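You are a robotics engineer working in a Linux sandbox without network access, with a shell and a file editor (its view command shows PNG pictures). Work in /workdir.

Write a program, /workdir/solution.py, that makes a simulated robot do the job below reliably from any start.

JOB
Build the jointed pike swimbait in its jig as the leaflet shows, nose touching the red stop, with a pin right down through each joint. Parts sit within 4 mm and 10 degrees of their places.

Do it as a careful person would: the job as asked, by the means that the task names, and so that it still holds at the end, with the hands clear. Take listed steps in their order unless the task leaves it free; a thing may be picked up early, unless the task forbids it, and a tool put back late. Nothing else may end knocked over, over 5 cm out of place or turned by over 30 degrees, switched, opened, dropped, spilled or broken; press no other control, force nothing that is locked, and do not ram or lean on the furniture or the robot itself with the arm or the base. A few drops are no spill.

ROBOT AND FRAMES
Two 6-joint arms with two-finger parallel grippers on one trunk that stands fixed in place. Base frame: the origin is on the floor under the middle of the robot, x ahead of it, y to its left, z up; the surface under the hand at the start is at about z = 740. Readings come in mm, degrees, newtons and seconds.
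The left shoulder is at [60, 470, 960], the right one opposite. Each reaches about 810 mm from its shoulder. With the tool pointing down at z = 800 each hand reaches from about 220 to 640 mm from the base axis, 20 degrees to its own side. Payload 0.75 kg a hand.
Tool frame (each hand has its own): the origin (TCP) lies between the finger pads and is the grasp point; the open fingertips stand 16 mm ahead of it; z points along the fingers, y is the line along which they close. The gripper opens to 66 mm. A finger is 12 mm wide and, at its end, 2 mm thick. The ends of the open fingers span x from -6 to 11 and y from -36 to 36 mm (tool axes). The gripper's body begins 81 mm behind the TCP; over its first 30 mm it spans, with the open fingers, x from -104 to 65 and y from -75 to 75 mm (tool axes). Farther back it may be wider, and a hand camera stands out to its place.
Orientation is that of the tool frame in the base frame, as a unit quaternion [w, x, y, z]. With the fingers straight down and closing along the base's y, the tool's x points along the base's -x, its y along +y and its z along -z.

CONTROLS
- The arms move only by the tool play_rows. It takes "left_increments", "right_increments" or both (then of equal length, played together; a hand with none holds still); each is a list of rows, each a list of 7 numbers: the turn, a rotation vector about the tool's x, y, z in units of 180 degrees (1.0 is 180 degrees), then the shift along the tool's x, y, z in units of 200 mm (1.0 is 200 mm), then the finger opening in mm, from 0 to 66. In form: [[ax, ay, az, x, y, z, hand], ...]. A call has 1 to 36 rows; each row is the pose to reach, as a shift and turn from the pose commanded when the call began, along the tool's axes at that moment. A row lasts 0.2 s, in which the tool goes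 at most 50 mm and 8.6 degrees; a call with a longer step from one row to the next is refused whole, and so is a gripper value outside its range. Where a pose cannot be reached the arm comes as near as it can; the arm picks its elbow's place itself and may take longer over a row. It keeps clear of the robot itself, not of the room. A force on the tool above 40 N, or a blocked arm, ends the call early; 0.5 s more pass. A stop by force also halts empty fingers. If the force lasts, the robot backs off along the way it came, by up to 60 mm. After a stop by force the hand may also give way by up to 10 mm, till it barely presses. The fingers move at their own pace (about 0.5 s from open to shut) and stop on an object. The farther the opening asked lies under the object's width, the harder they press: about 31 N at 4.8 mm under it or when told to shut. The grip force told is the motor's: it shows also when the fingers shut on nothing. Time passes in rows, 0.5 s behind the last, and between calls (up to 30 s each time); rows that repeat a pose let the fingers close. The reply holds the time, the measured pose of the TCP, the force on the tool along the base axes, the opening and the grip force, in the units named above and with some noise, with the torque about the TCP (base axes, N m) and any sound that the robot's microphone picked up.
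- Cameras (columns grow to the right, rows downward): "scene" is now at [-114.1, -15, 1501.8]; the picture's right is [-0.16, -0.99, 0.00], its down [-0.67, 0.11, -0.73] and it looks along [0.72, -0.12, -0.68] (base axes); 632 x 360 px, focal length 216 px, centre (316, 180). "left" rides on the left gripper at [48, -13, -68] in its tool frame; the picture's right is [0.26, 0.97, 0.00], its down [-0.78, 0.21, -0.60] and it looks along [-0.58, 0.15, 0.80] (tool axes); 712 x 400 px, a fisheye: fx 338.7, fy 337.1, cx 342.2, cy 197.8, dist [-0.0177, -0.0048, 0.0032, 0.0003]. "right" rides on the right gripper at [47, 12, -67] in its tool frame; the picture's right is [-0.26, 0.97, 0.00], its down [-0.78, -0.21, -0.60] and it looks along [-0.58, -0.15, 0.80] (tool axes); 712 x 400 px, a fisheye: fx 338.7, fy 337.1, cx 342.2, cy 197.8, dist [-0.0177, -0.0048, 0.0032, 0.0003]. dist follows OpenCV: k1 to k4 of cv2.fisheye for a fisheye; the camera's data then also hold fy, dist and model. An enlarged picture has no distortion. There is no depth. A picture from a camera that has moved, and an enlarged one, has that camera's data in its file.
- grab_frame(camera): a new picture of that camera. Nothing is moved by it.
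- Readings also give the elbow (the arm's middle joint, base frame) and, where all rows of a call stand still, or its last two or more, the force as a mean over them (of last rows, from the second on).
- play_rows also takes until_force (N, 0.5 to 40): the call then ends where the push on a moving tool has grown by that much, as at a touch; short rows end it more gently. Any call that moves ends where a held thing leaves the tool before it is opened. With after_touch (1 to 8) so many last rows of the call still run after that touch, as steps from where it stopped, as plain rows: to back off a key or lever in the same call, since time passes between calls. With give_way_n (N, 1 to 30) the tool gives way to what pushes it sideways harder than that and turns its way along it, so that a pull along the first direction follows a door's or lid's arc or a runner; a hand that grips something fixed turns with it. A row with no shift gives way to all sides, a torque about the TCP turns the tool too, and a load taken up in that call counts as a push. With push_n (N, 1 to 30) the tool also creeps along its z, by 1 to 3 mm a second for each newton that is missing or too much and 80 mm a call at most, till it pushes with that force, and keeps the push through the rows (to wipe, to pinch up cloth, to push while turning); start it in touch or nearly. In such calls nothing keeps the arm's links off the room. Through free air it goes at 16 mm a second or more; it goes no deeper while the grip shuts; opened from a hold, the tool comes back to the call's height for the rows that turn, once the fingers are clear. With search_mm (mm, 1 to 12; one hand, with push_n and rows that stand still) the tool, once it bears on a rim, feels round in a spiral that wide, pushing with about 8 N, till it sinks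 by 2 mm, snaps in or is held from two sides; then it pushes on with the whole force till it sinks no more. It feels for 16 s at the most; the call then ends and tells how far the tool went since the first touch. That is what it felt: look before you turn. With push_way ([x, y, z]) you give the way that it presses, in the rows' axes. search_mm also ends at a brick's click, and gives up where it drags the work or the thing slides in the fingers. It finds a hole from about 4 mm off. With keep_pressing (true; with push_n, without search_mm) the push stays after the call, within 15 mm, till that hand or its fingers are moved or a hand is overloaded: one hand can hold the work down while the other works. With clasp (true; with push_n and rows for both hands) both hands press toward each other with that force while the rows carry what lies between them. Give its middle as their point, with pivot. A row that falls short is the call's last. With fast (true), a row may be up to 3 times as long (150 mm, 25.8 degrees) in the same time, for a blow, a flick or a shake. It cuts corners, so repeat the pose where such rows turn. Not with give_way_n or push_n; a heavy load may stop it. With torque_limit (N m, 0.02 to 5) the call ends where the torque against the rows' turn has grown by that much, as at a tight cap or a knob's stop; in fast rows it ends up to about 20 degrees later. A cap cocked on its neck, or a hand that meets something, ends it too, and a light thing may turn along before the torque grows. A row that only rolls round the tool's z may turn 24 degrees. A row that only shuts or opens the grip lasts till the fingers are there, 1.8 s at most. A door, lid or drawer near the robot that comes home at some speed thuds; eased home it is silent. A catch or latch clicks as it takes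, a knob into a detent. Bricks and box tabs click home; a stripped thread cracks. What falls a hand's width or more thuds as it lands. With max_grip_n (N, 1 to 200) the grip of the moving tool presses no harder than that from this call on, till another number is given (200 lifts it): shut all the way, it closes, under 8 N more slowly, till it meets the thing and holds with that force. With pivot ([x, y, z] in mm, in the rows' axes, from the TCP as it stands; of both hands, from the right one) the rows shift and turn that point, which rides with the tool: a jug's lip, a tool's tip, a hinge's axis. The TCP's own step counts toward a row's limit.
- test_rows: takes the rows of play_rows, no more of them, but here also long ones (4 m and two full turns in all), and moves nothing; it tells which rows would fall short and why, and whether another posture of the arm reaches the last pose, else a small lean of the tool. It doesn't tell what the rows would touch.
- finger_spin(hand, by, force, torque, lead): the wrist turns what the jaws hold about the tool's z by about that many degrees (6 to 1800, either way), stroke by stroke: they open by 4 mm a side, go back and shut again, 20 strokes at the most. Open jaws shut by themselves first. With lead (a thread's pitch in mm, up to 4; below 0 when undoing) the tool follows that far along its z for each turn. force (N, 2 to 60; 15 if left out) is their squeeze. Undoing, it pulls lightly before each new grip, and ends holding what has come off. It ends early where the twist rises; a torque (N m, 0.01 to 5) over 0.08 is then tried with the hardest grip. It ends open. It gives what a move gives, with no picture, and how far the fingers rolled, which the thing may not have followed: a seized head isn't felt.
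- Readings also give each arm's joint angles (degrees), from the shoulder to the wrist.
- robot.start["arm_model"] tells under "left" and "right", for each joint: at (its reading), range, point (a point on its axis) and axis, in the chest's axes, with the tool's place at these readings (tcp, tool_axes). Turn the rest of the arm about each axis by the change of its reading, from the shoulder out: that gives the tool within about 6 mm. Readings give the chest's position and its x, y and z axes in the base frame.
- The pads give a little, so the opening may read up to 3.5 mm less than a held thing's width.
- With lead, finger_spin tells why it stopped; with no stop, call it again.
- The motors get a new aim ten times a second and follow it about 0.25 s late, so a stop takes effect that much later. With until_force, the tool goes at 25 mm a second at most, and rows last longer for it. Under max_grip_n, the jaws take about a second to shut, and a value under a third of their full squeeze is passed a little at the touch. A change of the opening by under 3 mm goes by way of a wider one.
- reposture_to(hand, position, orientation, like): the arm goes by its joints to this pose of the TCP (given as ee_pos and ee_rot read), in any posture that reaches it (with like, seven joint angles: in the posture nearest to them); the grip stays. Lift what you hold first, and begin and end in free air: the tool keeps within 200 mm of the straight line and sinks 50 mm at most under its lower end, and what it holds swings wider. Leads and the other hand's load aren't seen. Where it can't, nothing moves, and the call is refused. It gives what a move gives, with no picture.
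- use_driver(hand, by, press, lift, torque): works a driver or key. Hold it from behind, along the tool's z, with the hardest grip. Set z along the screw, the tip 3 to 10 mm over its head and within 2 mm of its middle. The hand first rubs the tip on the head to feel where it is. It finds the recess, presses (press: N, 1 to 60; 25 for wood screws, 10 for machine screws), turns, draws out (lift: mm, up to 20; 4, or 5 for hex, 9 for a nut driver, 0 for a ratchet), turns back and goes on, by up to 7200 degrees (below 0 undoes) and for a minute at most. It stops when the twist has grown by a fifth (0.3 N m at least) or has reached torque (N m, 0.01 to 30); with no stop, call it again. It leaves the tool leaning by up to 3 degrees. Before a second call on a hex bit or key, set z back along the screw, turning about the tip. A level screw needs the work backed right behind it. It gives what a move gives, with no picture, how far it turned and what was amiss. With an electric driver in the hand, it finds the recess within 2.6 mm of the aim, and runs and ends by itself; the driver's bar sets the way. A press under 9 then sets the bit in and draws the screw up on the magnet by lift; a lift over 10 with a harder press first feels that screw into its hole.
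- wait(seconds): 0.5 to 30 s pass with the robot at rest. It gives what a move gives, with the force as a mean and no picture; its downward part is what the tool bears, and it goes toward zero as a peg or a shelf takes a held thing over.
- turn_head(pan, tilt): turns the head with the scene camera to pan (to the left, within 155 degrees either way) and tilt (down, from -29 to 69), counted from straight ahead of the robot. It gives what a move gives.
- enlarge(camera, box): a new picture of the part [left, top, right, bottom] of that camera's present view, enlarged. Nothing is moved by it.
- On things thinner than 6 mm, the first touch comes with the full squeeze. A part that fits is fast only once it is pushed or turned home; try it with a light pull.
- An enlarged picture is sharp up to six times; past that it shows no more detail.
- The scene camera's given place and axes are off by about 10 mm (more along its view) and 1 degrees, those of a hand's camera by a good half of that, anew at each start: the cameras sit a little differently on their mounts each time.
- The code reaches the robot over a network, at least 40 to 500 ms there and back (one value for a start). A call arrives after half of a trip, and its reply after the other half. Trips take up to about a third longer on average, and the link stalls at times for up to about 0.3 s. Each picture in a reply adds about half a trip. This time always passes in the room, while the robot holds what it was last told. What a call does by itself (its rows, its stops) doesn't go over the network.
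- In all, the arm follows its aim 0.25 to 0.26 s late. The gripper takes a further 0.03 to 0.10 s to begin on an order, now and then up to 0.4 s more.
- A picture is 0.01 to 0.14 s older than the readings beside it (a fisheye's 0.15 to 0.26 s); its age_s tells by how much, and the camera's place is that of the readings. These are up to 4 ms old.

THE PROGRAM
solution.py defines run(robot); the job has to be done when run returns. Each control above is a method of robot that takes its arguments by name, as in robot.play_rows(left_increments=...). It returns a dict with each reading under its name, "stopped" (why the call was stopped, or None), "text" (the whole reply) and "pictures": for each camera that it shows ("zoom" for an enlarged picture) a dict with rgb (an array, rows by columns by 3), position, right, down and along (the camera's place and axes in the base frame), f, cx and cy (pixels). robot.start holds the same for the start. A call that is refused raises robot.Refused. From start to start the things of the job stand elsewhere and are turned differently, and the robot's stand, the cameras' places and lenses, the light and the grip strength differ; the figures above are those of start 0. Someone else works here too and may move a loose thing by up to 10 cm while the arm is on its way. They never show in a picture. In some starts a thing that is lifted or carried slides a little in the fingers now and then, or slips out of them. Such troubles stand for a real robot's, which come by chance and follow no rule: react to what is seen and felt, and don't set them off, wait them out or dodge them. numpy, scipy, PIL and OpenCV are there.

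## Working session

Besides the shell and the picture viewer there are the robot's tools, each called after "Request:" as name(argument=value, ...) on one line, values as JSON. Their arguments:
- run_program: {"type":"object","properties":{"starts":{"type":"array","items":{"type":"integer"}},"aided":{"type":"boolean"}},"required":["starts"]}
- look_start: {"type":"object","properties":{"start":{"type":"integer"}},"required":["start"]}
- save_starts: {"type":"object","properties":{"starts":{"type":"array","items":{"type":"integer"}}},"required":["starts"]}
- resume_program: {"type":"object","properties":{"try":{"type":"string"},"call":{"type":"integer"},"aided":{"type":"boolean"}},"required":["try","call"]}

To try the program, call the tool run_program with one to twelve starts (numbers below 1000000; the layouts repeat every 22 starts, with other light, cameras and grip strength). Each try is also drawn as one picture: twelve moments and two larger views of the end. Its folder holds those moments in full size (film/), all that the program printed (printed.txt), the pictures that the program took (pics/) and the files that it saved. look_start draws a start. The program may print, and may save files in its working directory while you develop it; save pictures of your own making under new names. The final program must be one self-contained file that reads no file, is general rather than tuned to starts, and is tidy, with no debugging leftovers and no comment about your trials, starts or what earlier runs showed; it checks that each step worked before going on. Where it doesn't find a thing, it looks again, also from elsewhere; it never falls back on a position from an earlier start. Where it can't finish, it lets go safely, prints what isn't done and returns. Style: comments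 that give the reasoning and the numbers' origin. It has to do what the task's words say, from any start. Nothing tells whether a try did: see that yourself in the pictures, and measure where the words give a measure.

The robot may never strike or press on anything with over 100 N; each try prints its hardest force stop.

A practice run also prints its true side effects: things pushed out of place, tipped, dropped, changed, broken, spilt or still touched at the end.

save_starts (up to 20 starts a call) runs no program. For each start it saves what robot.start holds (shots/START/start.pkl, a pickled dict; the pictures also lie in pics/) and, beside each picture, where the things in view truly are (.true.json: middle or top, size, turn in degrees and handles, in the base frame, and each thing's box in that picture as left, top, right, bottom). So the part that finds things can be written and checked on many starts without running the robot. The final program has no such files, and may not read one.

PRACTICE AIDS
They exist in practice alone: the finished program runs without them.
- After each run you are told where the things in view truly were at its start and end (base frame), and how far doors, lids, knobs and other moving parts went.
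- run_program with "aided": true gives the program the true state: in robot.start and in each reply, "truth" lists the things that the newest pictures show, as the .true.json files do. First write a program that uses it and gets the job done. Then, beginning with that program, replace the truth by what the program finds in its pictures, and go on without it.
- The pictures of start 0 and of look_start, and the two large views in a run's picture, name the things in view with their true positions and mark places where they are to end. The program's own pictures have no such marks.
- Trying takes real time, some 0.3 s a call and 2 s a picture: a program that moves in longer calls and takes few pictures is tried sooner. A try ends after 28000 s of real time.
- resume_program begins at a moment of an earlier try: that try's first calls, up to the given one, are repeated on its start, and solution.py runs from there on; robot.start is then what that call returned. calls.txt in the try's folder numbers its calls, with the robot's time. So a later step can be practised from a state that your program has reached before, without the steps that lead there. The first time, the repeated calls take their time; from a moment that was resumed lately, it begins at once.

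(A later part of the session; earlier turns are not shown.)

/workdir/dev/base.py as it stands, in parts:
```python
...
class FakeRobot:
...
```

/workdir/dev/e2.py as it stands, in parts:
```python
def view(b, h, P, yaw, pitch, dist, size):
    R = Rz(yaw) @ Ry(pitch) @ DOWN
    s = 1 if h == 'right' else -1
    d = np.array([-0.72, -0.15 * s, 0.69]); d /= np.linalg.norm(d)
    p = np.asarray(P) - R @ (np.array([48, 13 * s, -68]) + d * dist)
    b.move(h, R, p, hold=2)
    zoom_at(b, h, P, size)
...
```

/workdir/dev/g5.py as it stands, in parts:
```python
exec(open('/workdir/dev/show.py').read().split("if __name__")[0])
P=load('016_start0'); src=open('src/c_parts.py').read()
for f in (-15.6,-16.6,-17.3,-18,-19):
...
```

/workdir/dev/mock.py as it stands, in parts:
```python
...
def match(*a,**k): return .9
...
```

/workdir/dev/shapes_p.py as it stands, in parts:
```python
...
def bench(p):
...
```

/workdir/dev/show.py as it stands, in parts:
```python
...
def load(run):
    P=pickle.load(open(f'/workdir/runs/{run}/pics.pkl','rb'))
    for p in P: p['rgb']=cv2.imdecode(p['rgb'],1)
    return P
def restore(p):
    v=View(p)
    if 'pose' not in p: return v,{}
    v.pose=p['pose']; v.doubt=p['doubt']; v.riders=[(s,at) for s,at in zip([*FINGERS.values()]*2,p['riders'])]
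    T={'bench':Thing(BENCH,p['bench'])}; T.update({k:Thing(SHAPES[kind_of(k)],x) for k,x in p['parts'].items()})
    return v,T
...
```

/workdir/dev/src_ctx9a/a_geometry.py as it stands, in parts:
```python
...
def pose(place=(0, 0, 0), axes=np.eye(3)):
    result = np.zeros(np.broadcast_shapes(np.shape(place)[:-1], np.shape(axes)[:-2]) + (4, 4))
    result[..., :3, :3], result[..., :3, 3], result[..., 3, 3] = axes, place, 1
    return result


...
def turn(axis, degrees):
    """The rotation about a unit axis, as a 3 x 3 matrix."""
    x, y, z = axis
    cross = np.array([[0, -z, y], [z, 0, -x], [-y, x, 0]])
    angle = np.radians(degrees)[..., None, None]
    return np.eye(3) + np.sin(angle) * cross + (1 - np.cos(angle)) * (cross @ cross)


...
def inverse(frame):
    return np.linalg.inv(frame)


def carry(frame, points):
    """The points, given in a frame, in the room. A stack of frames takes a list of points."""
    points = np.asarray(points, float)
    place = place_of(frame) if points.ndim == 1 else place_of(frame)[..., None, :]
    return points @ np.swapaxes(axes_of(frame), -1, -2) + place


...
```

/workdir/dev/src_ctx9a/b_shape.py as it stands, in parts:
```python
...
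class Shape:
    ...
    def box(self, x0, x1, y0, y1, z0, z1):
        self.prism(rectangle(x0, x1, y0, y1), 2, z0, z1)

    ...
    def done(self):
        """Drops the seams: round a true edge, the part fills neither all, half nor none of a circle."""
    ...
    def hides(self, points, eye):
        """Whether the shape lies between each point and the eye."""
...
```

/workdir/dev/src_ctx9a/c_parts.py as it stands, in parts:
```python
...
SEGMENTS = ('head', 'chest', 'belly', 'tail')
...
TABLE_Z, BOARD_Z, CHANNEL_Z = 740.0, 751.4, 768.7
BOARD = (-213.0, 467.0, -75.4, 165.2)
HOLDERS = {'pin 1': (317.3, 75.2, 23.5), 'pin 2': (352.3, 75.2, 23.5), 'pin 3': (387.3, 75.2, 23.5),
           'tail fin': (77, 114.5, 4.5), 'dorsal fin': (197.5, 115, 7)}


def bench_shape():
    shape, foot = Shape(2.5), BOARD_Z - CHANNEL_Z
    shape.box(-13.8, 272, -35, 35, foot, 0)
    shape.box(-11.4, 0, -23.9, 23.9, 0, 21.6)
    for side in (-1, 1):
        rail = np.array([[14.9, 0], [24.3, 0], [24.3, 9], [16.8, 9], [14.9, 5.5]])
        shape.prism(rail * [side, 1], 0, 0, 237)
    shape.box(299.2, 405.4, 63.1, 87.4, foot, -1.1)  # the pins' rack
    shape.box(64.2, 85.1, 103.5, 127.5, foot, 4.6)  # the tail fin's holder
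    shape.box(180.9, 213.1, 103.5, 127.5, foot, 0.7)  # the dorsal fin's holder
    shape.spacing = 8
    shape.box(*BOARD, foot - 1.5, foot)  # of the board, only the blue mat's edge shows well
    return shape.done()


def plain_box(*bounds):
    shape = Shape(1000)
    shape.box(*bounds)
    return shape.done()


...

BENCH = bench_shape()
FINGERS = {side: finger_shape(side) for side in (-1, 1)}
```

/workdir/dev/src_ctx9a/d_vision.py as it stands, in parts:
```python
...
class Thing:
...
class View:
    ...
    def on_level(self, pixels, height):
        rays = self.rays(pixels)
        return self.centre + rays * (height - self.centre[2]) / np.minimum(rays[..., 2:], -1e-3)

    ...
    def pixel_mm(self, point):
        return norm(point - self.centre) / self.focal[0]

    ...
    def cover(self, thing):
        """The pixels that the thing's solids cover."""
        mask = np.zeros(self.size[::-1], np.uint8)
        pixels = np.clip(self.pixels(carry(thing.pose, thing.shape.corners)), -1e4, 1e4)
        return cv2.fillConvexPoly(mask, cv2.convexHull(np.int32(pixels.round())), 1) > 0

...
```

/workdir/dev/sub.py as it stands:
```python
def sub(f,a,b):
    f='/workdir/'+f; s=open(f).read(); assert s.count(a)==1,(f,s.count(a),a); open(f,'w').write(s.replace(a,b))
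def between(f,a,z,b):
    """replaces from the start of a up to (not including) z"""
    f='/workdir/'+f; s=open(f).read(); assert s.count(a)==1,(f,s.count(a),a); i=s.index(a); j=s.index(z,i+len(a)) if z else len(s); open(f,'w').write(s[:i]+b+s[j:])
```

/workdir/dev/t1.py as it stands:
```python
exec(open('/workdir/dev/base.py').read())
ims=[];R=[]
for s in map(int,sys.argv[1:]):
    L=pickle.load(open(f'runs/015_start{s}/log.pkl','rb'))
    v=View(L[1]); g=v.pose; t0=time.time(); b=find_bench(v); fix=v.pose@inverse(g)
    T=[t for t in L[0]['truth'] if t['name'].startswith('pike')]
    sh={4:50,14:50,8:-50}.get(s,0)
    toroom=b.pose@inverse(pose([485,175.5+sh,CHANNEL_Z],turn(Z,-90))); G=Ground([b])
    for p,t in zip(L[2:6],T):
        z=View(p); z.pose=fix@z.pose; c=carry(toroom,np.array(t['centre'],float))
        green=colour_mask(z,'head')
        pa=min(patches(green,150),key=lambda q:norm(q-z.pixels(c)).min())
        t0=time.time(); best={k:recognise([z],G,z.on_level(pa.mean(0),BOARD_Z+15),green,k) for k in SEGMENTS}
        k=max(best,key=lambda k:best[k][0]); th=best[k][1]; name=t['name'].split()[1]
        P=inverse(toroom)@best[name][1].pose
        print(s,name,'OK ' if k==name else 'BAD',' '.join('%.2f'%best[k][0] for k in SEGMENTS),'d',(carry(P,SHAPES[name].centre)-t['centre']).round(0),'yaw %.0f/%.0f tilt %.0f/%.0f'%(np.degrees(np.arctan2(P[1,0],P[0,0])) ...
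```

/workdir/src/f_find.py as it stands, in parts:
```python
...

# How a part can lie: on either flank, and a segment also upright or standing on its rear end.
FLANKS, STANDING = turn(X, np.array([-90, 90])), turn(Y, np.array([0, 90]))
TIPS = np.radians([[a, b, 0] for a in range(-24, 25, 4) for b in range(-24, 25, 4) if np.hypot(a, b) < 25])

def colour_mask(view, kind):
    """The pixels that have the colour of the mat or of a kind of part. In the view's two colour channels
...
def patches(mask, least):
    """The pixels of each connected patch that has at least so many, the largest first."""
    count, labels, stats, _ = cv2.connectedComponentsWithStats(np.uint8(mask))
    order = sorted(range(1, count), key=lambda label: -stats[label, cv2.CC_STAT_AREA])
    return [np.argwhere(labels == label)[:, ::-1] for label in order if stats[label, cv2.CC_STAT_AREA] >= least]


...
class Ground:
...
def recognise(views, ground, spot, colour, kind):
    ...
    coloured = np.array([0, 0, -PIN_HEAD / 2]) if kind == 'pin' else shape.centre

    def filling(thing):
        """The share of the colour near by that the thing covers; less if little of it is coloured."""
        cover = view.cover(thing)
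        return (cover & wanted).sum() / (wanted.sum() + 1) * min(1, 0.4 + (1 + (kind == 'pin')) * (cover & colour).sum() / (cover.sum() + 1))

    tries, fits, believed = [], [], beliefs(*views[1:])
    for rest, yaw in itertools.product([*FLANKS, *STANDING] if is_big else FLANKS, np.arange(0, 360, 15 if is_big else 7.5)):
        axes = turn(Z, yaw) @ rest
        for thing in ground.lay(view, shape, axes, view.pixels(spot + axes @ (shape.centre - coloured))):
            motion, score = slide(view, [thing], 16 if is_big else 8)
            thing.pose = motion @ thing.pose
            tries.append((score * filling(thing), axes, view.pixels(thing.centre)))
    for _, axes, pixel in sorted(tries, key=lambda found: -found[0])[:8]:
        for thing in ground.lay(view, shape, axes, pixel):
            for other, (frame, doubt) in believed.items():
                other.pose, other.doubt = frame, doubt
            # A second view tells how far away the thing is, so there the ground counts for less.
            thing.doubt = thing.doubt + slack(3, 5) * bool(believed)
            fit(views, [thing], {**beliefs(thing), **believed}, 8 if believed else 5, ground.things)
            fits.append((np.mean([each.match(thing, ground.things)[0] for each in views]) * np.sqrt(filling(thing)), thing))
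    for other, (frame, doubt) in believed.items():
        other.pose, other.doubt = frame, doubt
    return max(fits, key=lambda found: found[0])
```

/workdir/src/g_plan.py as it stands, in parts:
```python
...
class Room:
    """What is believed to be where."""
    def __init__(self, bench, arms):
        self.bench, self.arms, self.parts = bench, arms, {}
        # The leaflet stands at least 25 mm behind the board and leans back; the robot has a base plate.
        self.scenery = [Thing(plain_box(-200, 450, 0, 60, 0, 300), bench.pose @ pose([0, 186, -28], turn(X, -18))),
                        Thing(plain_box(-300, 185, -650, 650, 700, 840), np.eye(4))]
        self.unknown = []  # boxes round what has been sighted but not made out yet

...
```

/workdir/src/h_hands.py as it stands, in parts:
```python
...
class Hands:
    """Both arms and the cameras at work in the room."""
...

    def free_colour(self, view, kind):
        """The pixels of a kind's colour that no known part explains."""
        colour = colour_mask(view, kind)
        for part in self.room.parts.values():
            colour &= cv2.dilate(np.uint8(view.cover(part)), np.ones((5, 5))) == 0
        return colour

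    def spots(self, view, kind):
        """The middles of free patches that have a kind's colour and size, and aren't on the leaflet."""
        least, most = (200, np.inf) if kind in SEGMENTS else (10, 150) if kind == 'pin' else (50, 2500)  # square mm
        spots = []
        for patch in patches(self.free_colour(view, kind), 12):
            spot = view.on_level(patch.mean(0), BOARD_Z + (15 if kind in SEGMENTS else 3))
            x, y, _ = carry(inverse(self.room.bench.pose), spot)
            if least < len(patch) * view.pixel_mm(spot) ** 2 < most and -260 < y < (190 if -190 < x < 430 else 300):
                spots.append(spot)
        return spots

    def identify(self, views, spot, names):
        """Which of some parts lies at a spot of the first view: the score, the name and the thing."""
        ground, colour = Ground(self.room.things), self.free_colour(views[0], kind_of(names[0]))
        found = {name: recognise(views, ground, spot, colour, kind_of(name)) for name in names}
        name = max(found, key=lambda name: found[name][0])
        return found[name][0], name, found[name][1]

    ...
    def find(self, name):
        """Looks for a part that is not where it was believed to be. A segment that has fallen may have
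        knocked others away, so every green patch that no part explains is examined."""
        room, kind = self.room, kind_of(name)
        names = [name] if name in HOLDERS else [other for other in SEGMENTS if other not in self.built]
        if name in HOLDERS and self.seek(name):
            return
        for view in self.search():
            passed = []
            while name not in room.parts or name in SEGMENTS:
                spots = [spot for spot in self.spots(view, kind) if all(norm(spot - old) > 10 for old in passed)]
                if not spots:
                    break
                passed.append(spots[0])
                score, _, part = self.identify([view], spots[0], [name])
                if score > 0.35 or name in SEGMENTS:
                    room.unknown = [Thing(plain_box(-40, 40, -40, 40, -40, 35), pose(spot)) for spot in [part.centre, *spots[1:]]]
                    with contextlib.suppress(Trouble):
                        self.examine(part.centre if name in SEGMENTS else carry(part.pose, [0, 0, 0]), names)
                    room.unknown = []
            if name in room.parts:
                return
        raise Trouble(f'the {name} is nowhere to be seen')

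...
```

View /workdir/pics/m.png

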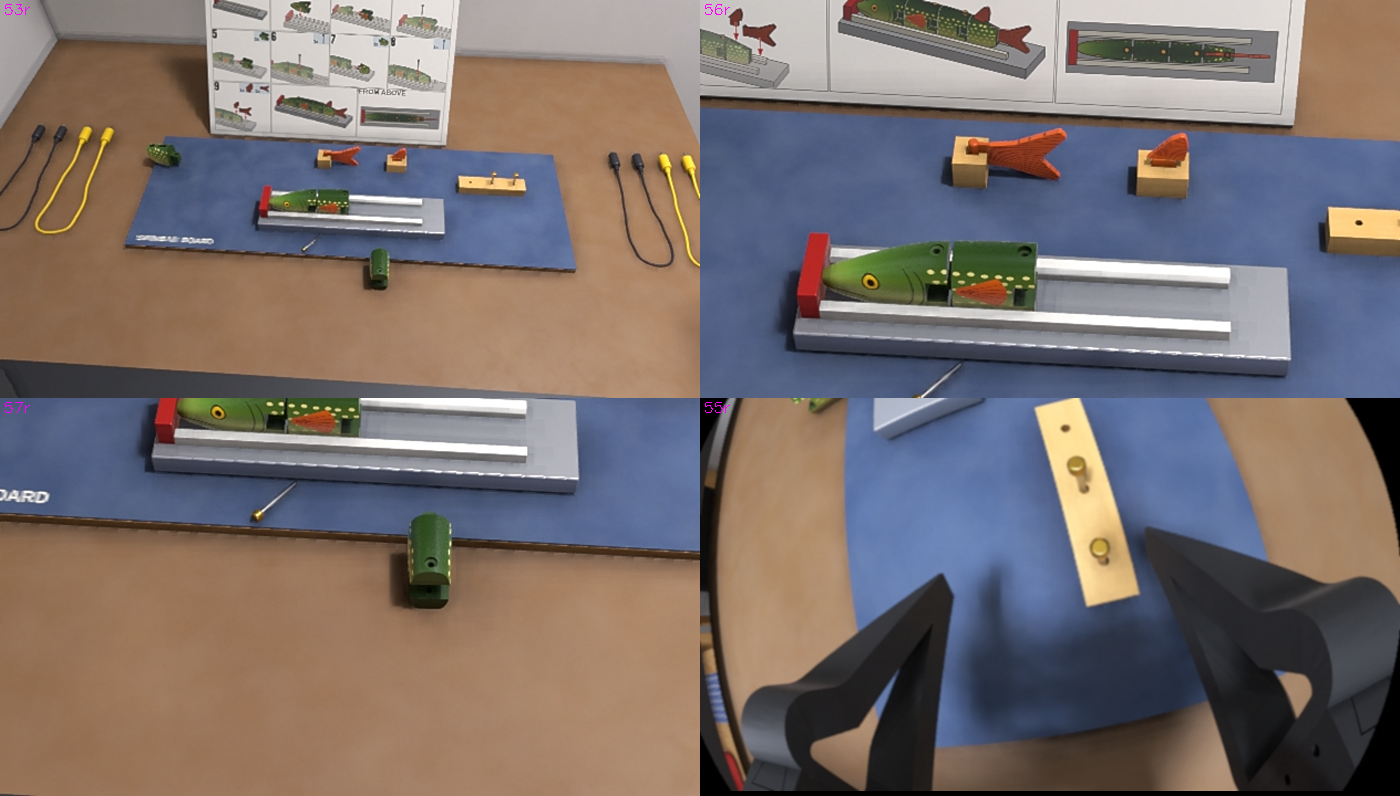

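```bash
cd /workdir && cat > /tmp/p2.py <<'E'
exec(open('/workdir/dev/sub.py').read())
sub('src/c_parts.py',"""           'tail fin': (77, 114.5, 4.5), 'dorsal fin': (197.5, 115, 7)}
""","""           'tail fin': (77, 114.5, 4.5), 'dorsal fin': (197.5, 115, 7)}
# The wooden blocks that hold the pins, the tail fin and the dorsal fin: from and to x and y, and the top.
BLOCKS = ((299.2, 405.4, 63.1, 87.4, -1.1), (64.2, 85.1, 103.5, 127.5, 4.6), (180.9, 213.1, 103.5, 127.5, 0.7))
""")
sub('src/c_parts.py',"""    shape.box(299.2, 405.4, 63.1, 87.4, foot, -1.1)  # the pins' rack
    shape.box(64.2, 85.1, 103.5, 127.5, foot, 4.6)  # the tail fin's holder
    shape.box(180.9, 213.1, 103.5, 127.5, foot, 0.7)  # the dorsal fin's holder
""","""    for *outline, top in BLOCKS:
        shape.box(*outline, foot, top)
""")
sub('src/c_parts.py',"""def plain_box(*bounds):
    shape = Shape(1000)
    shape.box(*bounds)
    return shape.done()
""","""def plain_boxes(*boxes):
    shape = Shape(1000)
    for bounds in boxes:
        shape.box(*bounds)
    return shape.done()


def woodwork_shape():
    \"\"\"The bare wood of the blocks and of the board's sides, with a margin of 2.5 mm.\"\"\"
    (x0, x1, y0, y1), table, foot = BOARD, TABLE_Z - CHANNEL_Z, BOARD_Z - CHANNEL_Z
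    sides = [(x0, x1, y, y, table, foot - 3) for y in (y0, y1)] + [(x, x, y0, y1, table, foot - 3) for x in (x0, x1)]
    blocks = [(*outline, foot, top) for *outline, top in BLOCKS]
    return plain_boxes(*np.array(sides + blocks) + [-2.5, 2.5] * 3)
""")
sub('src/c_parts.py',"BENCH = bench_shape()\n","BENCH, WOODWORK = bench_shape(), woodwork_shape()\n")
sub('src/g_plan.py',"plain_box(-200, 450, 0, 60, 0, 300)","plain_boxes((-200, 450, 0, 60, 0, 300))")
sub('src/g_plan.py',"plain_box(-300, 185, -650, 650, 700, 840)","plain_boxes((-300, 185, -650, 650, 700, 840))")
sub('src/h_hands.py',"plain_box(-40, 40, -40, 40, -40, 35)","plain_boxes((-40, 40, -40, 40, -40, 35))")
between('src/h_hands.py',"    def free_colour(","    def identify(",'''    def free_colour(self, view, kind):
        """The pixels of a kind's colour that no known part explains. Wood has the colour of brass."""
        colour = colour_mask(view, kind)
        for part in self.room.parts.values():
            colour &= cv2.dilate(np.uint8(view.cover(part)), np.ones((5, 5))) == 0
        if kind == 'pin':
            on_table = view.on_level(np.argwhere(colour)[:, ::-1], TABLE_Z)
            colour[colour] = ~Thing(WOODWORK, self.room.bench.pose).hides(on_table, view.centre)
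        return colour

    def spots(self, view, kind):
        """The middles of free patches that have a kind's colour and size, and aren't on the leaflet.
        Beyond the board's ends there are leads as yellow as a pin's head."""
        least, most = (200, np.inf) if kind in SEGMENTS else (10, 150) if kind == 'pin' else (50, 2500)  # square mm
        spots = []
        for patch in patches(self.free_colour(view, kind), 12):
            spot = view.on_level(patch.mean(0), BOARD_Z + (15 if kind in SEGMENTS else 3))
            x, y, _ = carry(inverse(self.room.bench.pose), spot)
            is_near = -340 < y < (190 if -190 < x < 430 else 300) and (kind != 'pin' or BOARD[0] - 20 < x < BOARD[1] + 20)
            if is_near and least < len(patch) * view.pixel_mm(spot) ** 2 < most:
                spots.append(spot)
        return spots

''')
sub('src/f_find.py',"""# How a part can lie: on either flank, and a segment also upright or standing on its rear end.
FLANKS, STANDING = turn(X, np.array([-90, 90])), turn(Y, np.array([0, 90]))
""","""# How a part can lie: on either flank, and a segment also upright, on its rear end or, rarely, on its back.
FLANKS, STANDING, ON_BACK = turn(X, np.array([-90, 90])), turn(Y, np.array([0, 90])), turn(X, 180)
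""")
sub('src/f_find.py',"[*FLANKS, *STANDING] if is_big else FLANKS","[*FLANKS, *STANDING, ON_BACK] if is_big else FLANKS")
sub('src/f_find.py',"""            fits.append((np.mean([each.match(thing, ground.things)[0] for each in views]) * np.sqrt(filling(thing)), thing))
""","""            score = np.mean([each.match(thing, ground.things)[0] for each in views]) * np.sqrt(filling(thing))
            fits.append((score * (0.9 if thing.pose[2, 2] < -0.7 else 1), thing))
""")
E
python3 /tmp/p2.py; grep -n "plain_box(" -r src dev/*.py | head; cat > dev/t11.py <<'E'
exec(open('/workdir/dev/show.py').read().split("if __name__")[0])
run=sys.argv[1]; P=load(run); H=Hands(FakeRobot())
for i,p in enumerate(P):
    if p.get('tag')!='identify': continue
    v,T=restore(p); H.room=Room(T.pop('bench'),H.arms)
    pins=[k for k in T if 'pin' in k and abs(T[k].pose[2,2])<.9]
    if not pins: continue
    H.room.parts={k:t for k,t in T.items() if k not in pins}
    t0=time.time(); S=H.spots(v,'pin')
    if S: print(i,p['cam'][0],[carry(inverse(H.room.bench.pose),s)[:2].round().astype(int).tolist() for s in S],end='; ')
E
python3 dev/t11.py 033_start88; echo; python3 dev/t11.py 033_start89
```

```text
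55 r [[338, -333], [368, -333]]; 57 s [[61, -68]]; 61 l [[61, -69]]; 113 r [[366, -337], [396, -334]]; 119 r [[102, 67]]; 121 r [[156, -330]]; 122 l [[105, 69]]; 170 r [[381, -331], [412, -336]]; 172 r [[364, -330]]; 185 l [[137, 52]]; 186 l [[137, 52]]; 187 l [[137, 53]]; 205 r [[380, -335], [412, -336]]; 207 r [[364, -331]]; 216 l [[137, 52]]; 217 l [[137, 52]]; 218 l [[137, 53]]; 234 r [[381, -330], [411, -336]]; 236 r [[365, -331]]; 242 r [[134, 53]]; 244 r [[158, -331]]; 245 l [[137, 52]]; 246 l [[344, -329]]; 257 r [[423, -339], [393, -333], [444, -339]]; 264 r [[382, -329], [412, -336]]; 266 r [[365, -332]]; 272 r [[158, -332], [347, -310]]; 275 l [[137, 52]]; 276 l [[136, 52]]; 277 l [[344, -327], [203, -307]]; 295 r [[382, -330], [412, -337]]; 306 r [[369, -340], [339, -330]]; 311 r [[382, -330], [412, -335]]; 313 r [[364, -331]]; 339 r [[412, -336], [382, -331]]; 341 r [[364, -331]]; 352 l [[137, 52]]; 353 l [[137, 52]]; 354 l [[345, -328], [137, 53], [50, -327]]; 
78 r [[-30, 8]]; 81 l [[199, -312]]; 100 r [[-41, 1]]; 114 l [[2, 0]]; 115 l [[195, -299]]; 117 r [[133, -307], [82, -306]]; 127 r [[-25, 2]]; 128 l [[6, 1]]; 130 l [[0, 9], [65, -330]]; 133 r [[-30, 8]]; 136 l [[201, -311]]; 145 r [[377, -319]]; 152 l [[2, 2]]; 153 l [[197, -307]]; 155 r [[212, -307]]; 203 r [[129, -309], [87, -309], [-39, -5]]; 207 r [[381, -322]]; 212 l [[5, 1]]; 220 l [[2, 3]]; 
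```

```bash
cd /workdir && cat > /tmp/p3.py <<'E'
exec(open('/workdir/dev/sub.py').read())
sub('src/h_hands.py',"""        \"\"\"The middles of free patches that have a kind's colour and size, and aren't on the leaflet.
        Beyond the board's ends there are leads as yellow as a pin's head.\"\"\"
""","""        \"\"\"The middles of free patches that have a kind's colour and size, and lie on the table between
        the robot's base and the leaflet. Off the board there are leads as yellow as a pin's head.\"\"\"
""")
sub('src/h_hands.py',"""            is_near = -340 < y < (190 if -190 < x < 430 else 300) and (kind != 'pin' or BOARD[0] - 20 < x < BOARD[1] + 20)
            if is_near and least < len(patch) * view.pixel_mm(spot) ** 2 < most:
""","""            if kind == 'pin' and not (BOARD[0] - 20 < x < BOARD[1] + 20 and y > -260):
                continue
            if spot[0] > 170 and y < (190 if -190 < x < 430 else 300) and least < len(patch) * view.pixel_mm(spot) ** 2 < most:
""")
E
python3 /tmp/p3.py; python3 dev/t11.py 033_start88; echo; python3 dev/build.py dbg.py && time python3 dev/mock.py 0 6 2>&1 | tail -8; python3 dev/t1.py 2 6 9 10 18 | awk '{print $1,$2,$3,$4,$5,$6,$7,$NF}' | tr '\n' '|'
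```

```text
57 s [[61, -68]]; 61 l [[61, -69]]; 119 r [[102, 67]]; 122 l [[105, 69]]; 185 l [[137, 52]]; 186 l [[137, 52]]; 187 l [[137, 53]]; 216 l [[137, 52]]; 217 l [[137, 52]]; 218 l [[137, 53]]; 242 r [[134, 53]]; 245 l [[137, 52]]; 275 l [[137, 52]]; 276 l [[136, 52]]; 352 l [[137, 52]]; 353 l [[137, 52]]; 354 l [[137, 53]]; 
2527 lines
The swimbait is built.
start 0 built 9 calls 336 sim 491 cpu 14
The swimbait is built.
start 6 built 9 calls 355 sim 504 cpu 22
2 head OK 0.79 0.51 0.48 0.35 9.1|2 chest OK 0.46 0.70 0.41 0.36 8.6|2 belly OK 0.39 0.40 0.73 0.35 11.2|2 tail OK 0.35 0.37 0.44 0.67 9.2|6 head OK 0.65 0.32 0.37 0.36 11.0|6 chest OK 0.52 0.74 0.56 0.42 10.0|6 belly OK 0.42 0.40 0.74 0.41 11.1|6 tail OK 0.37 0.47 0.57 0.72 11.7|9 head OK 0.62 0.34 0.40 0.27 9.6|9 chest OK 0.51 0.75 0.50 0.41 10.0|9 belly OK 0.45 0.48 0.75 0.40 9.8|9 tail OK 0.50 0.32 0.36 0.71 9.2|10 head OK 0.69 0.34 0.42 0.30 10.0|10 chest OK 0.37 0.68 0.48 0.50 9.9|10 belly OK 0.46 0.49 0.82 0.38 9.6|10 tail OK 0.46 0.44 0.43 0.74 10.3|18 head OK 0.73 0.49 0.54 0.42 9.6|18 chest OK 0.54 0.81 0.55 0.37 11.0|18 belly OK 0.55 0.55 0.80 0.45 9.6|18 tail OK 0.44 0.49 0.51 0.78 10.1|
real	0m36.532s
user	0m42.149s
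sys	0m0.112s
```

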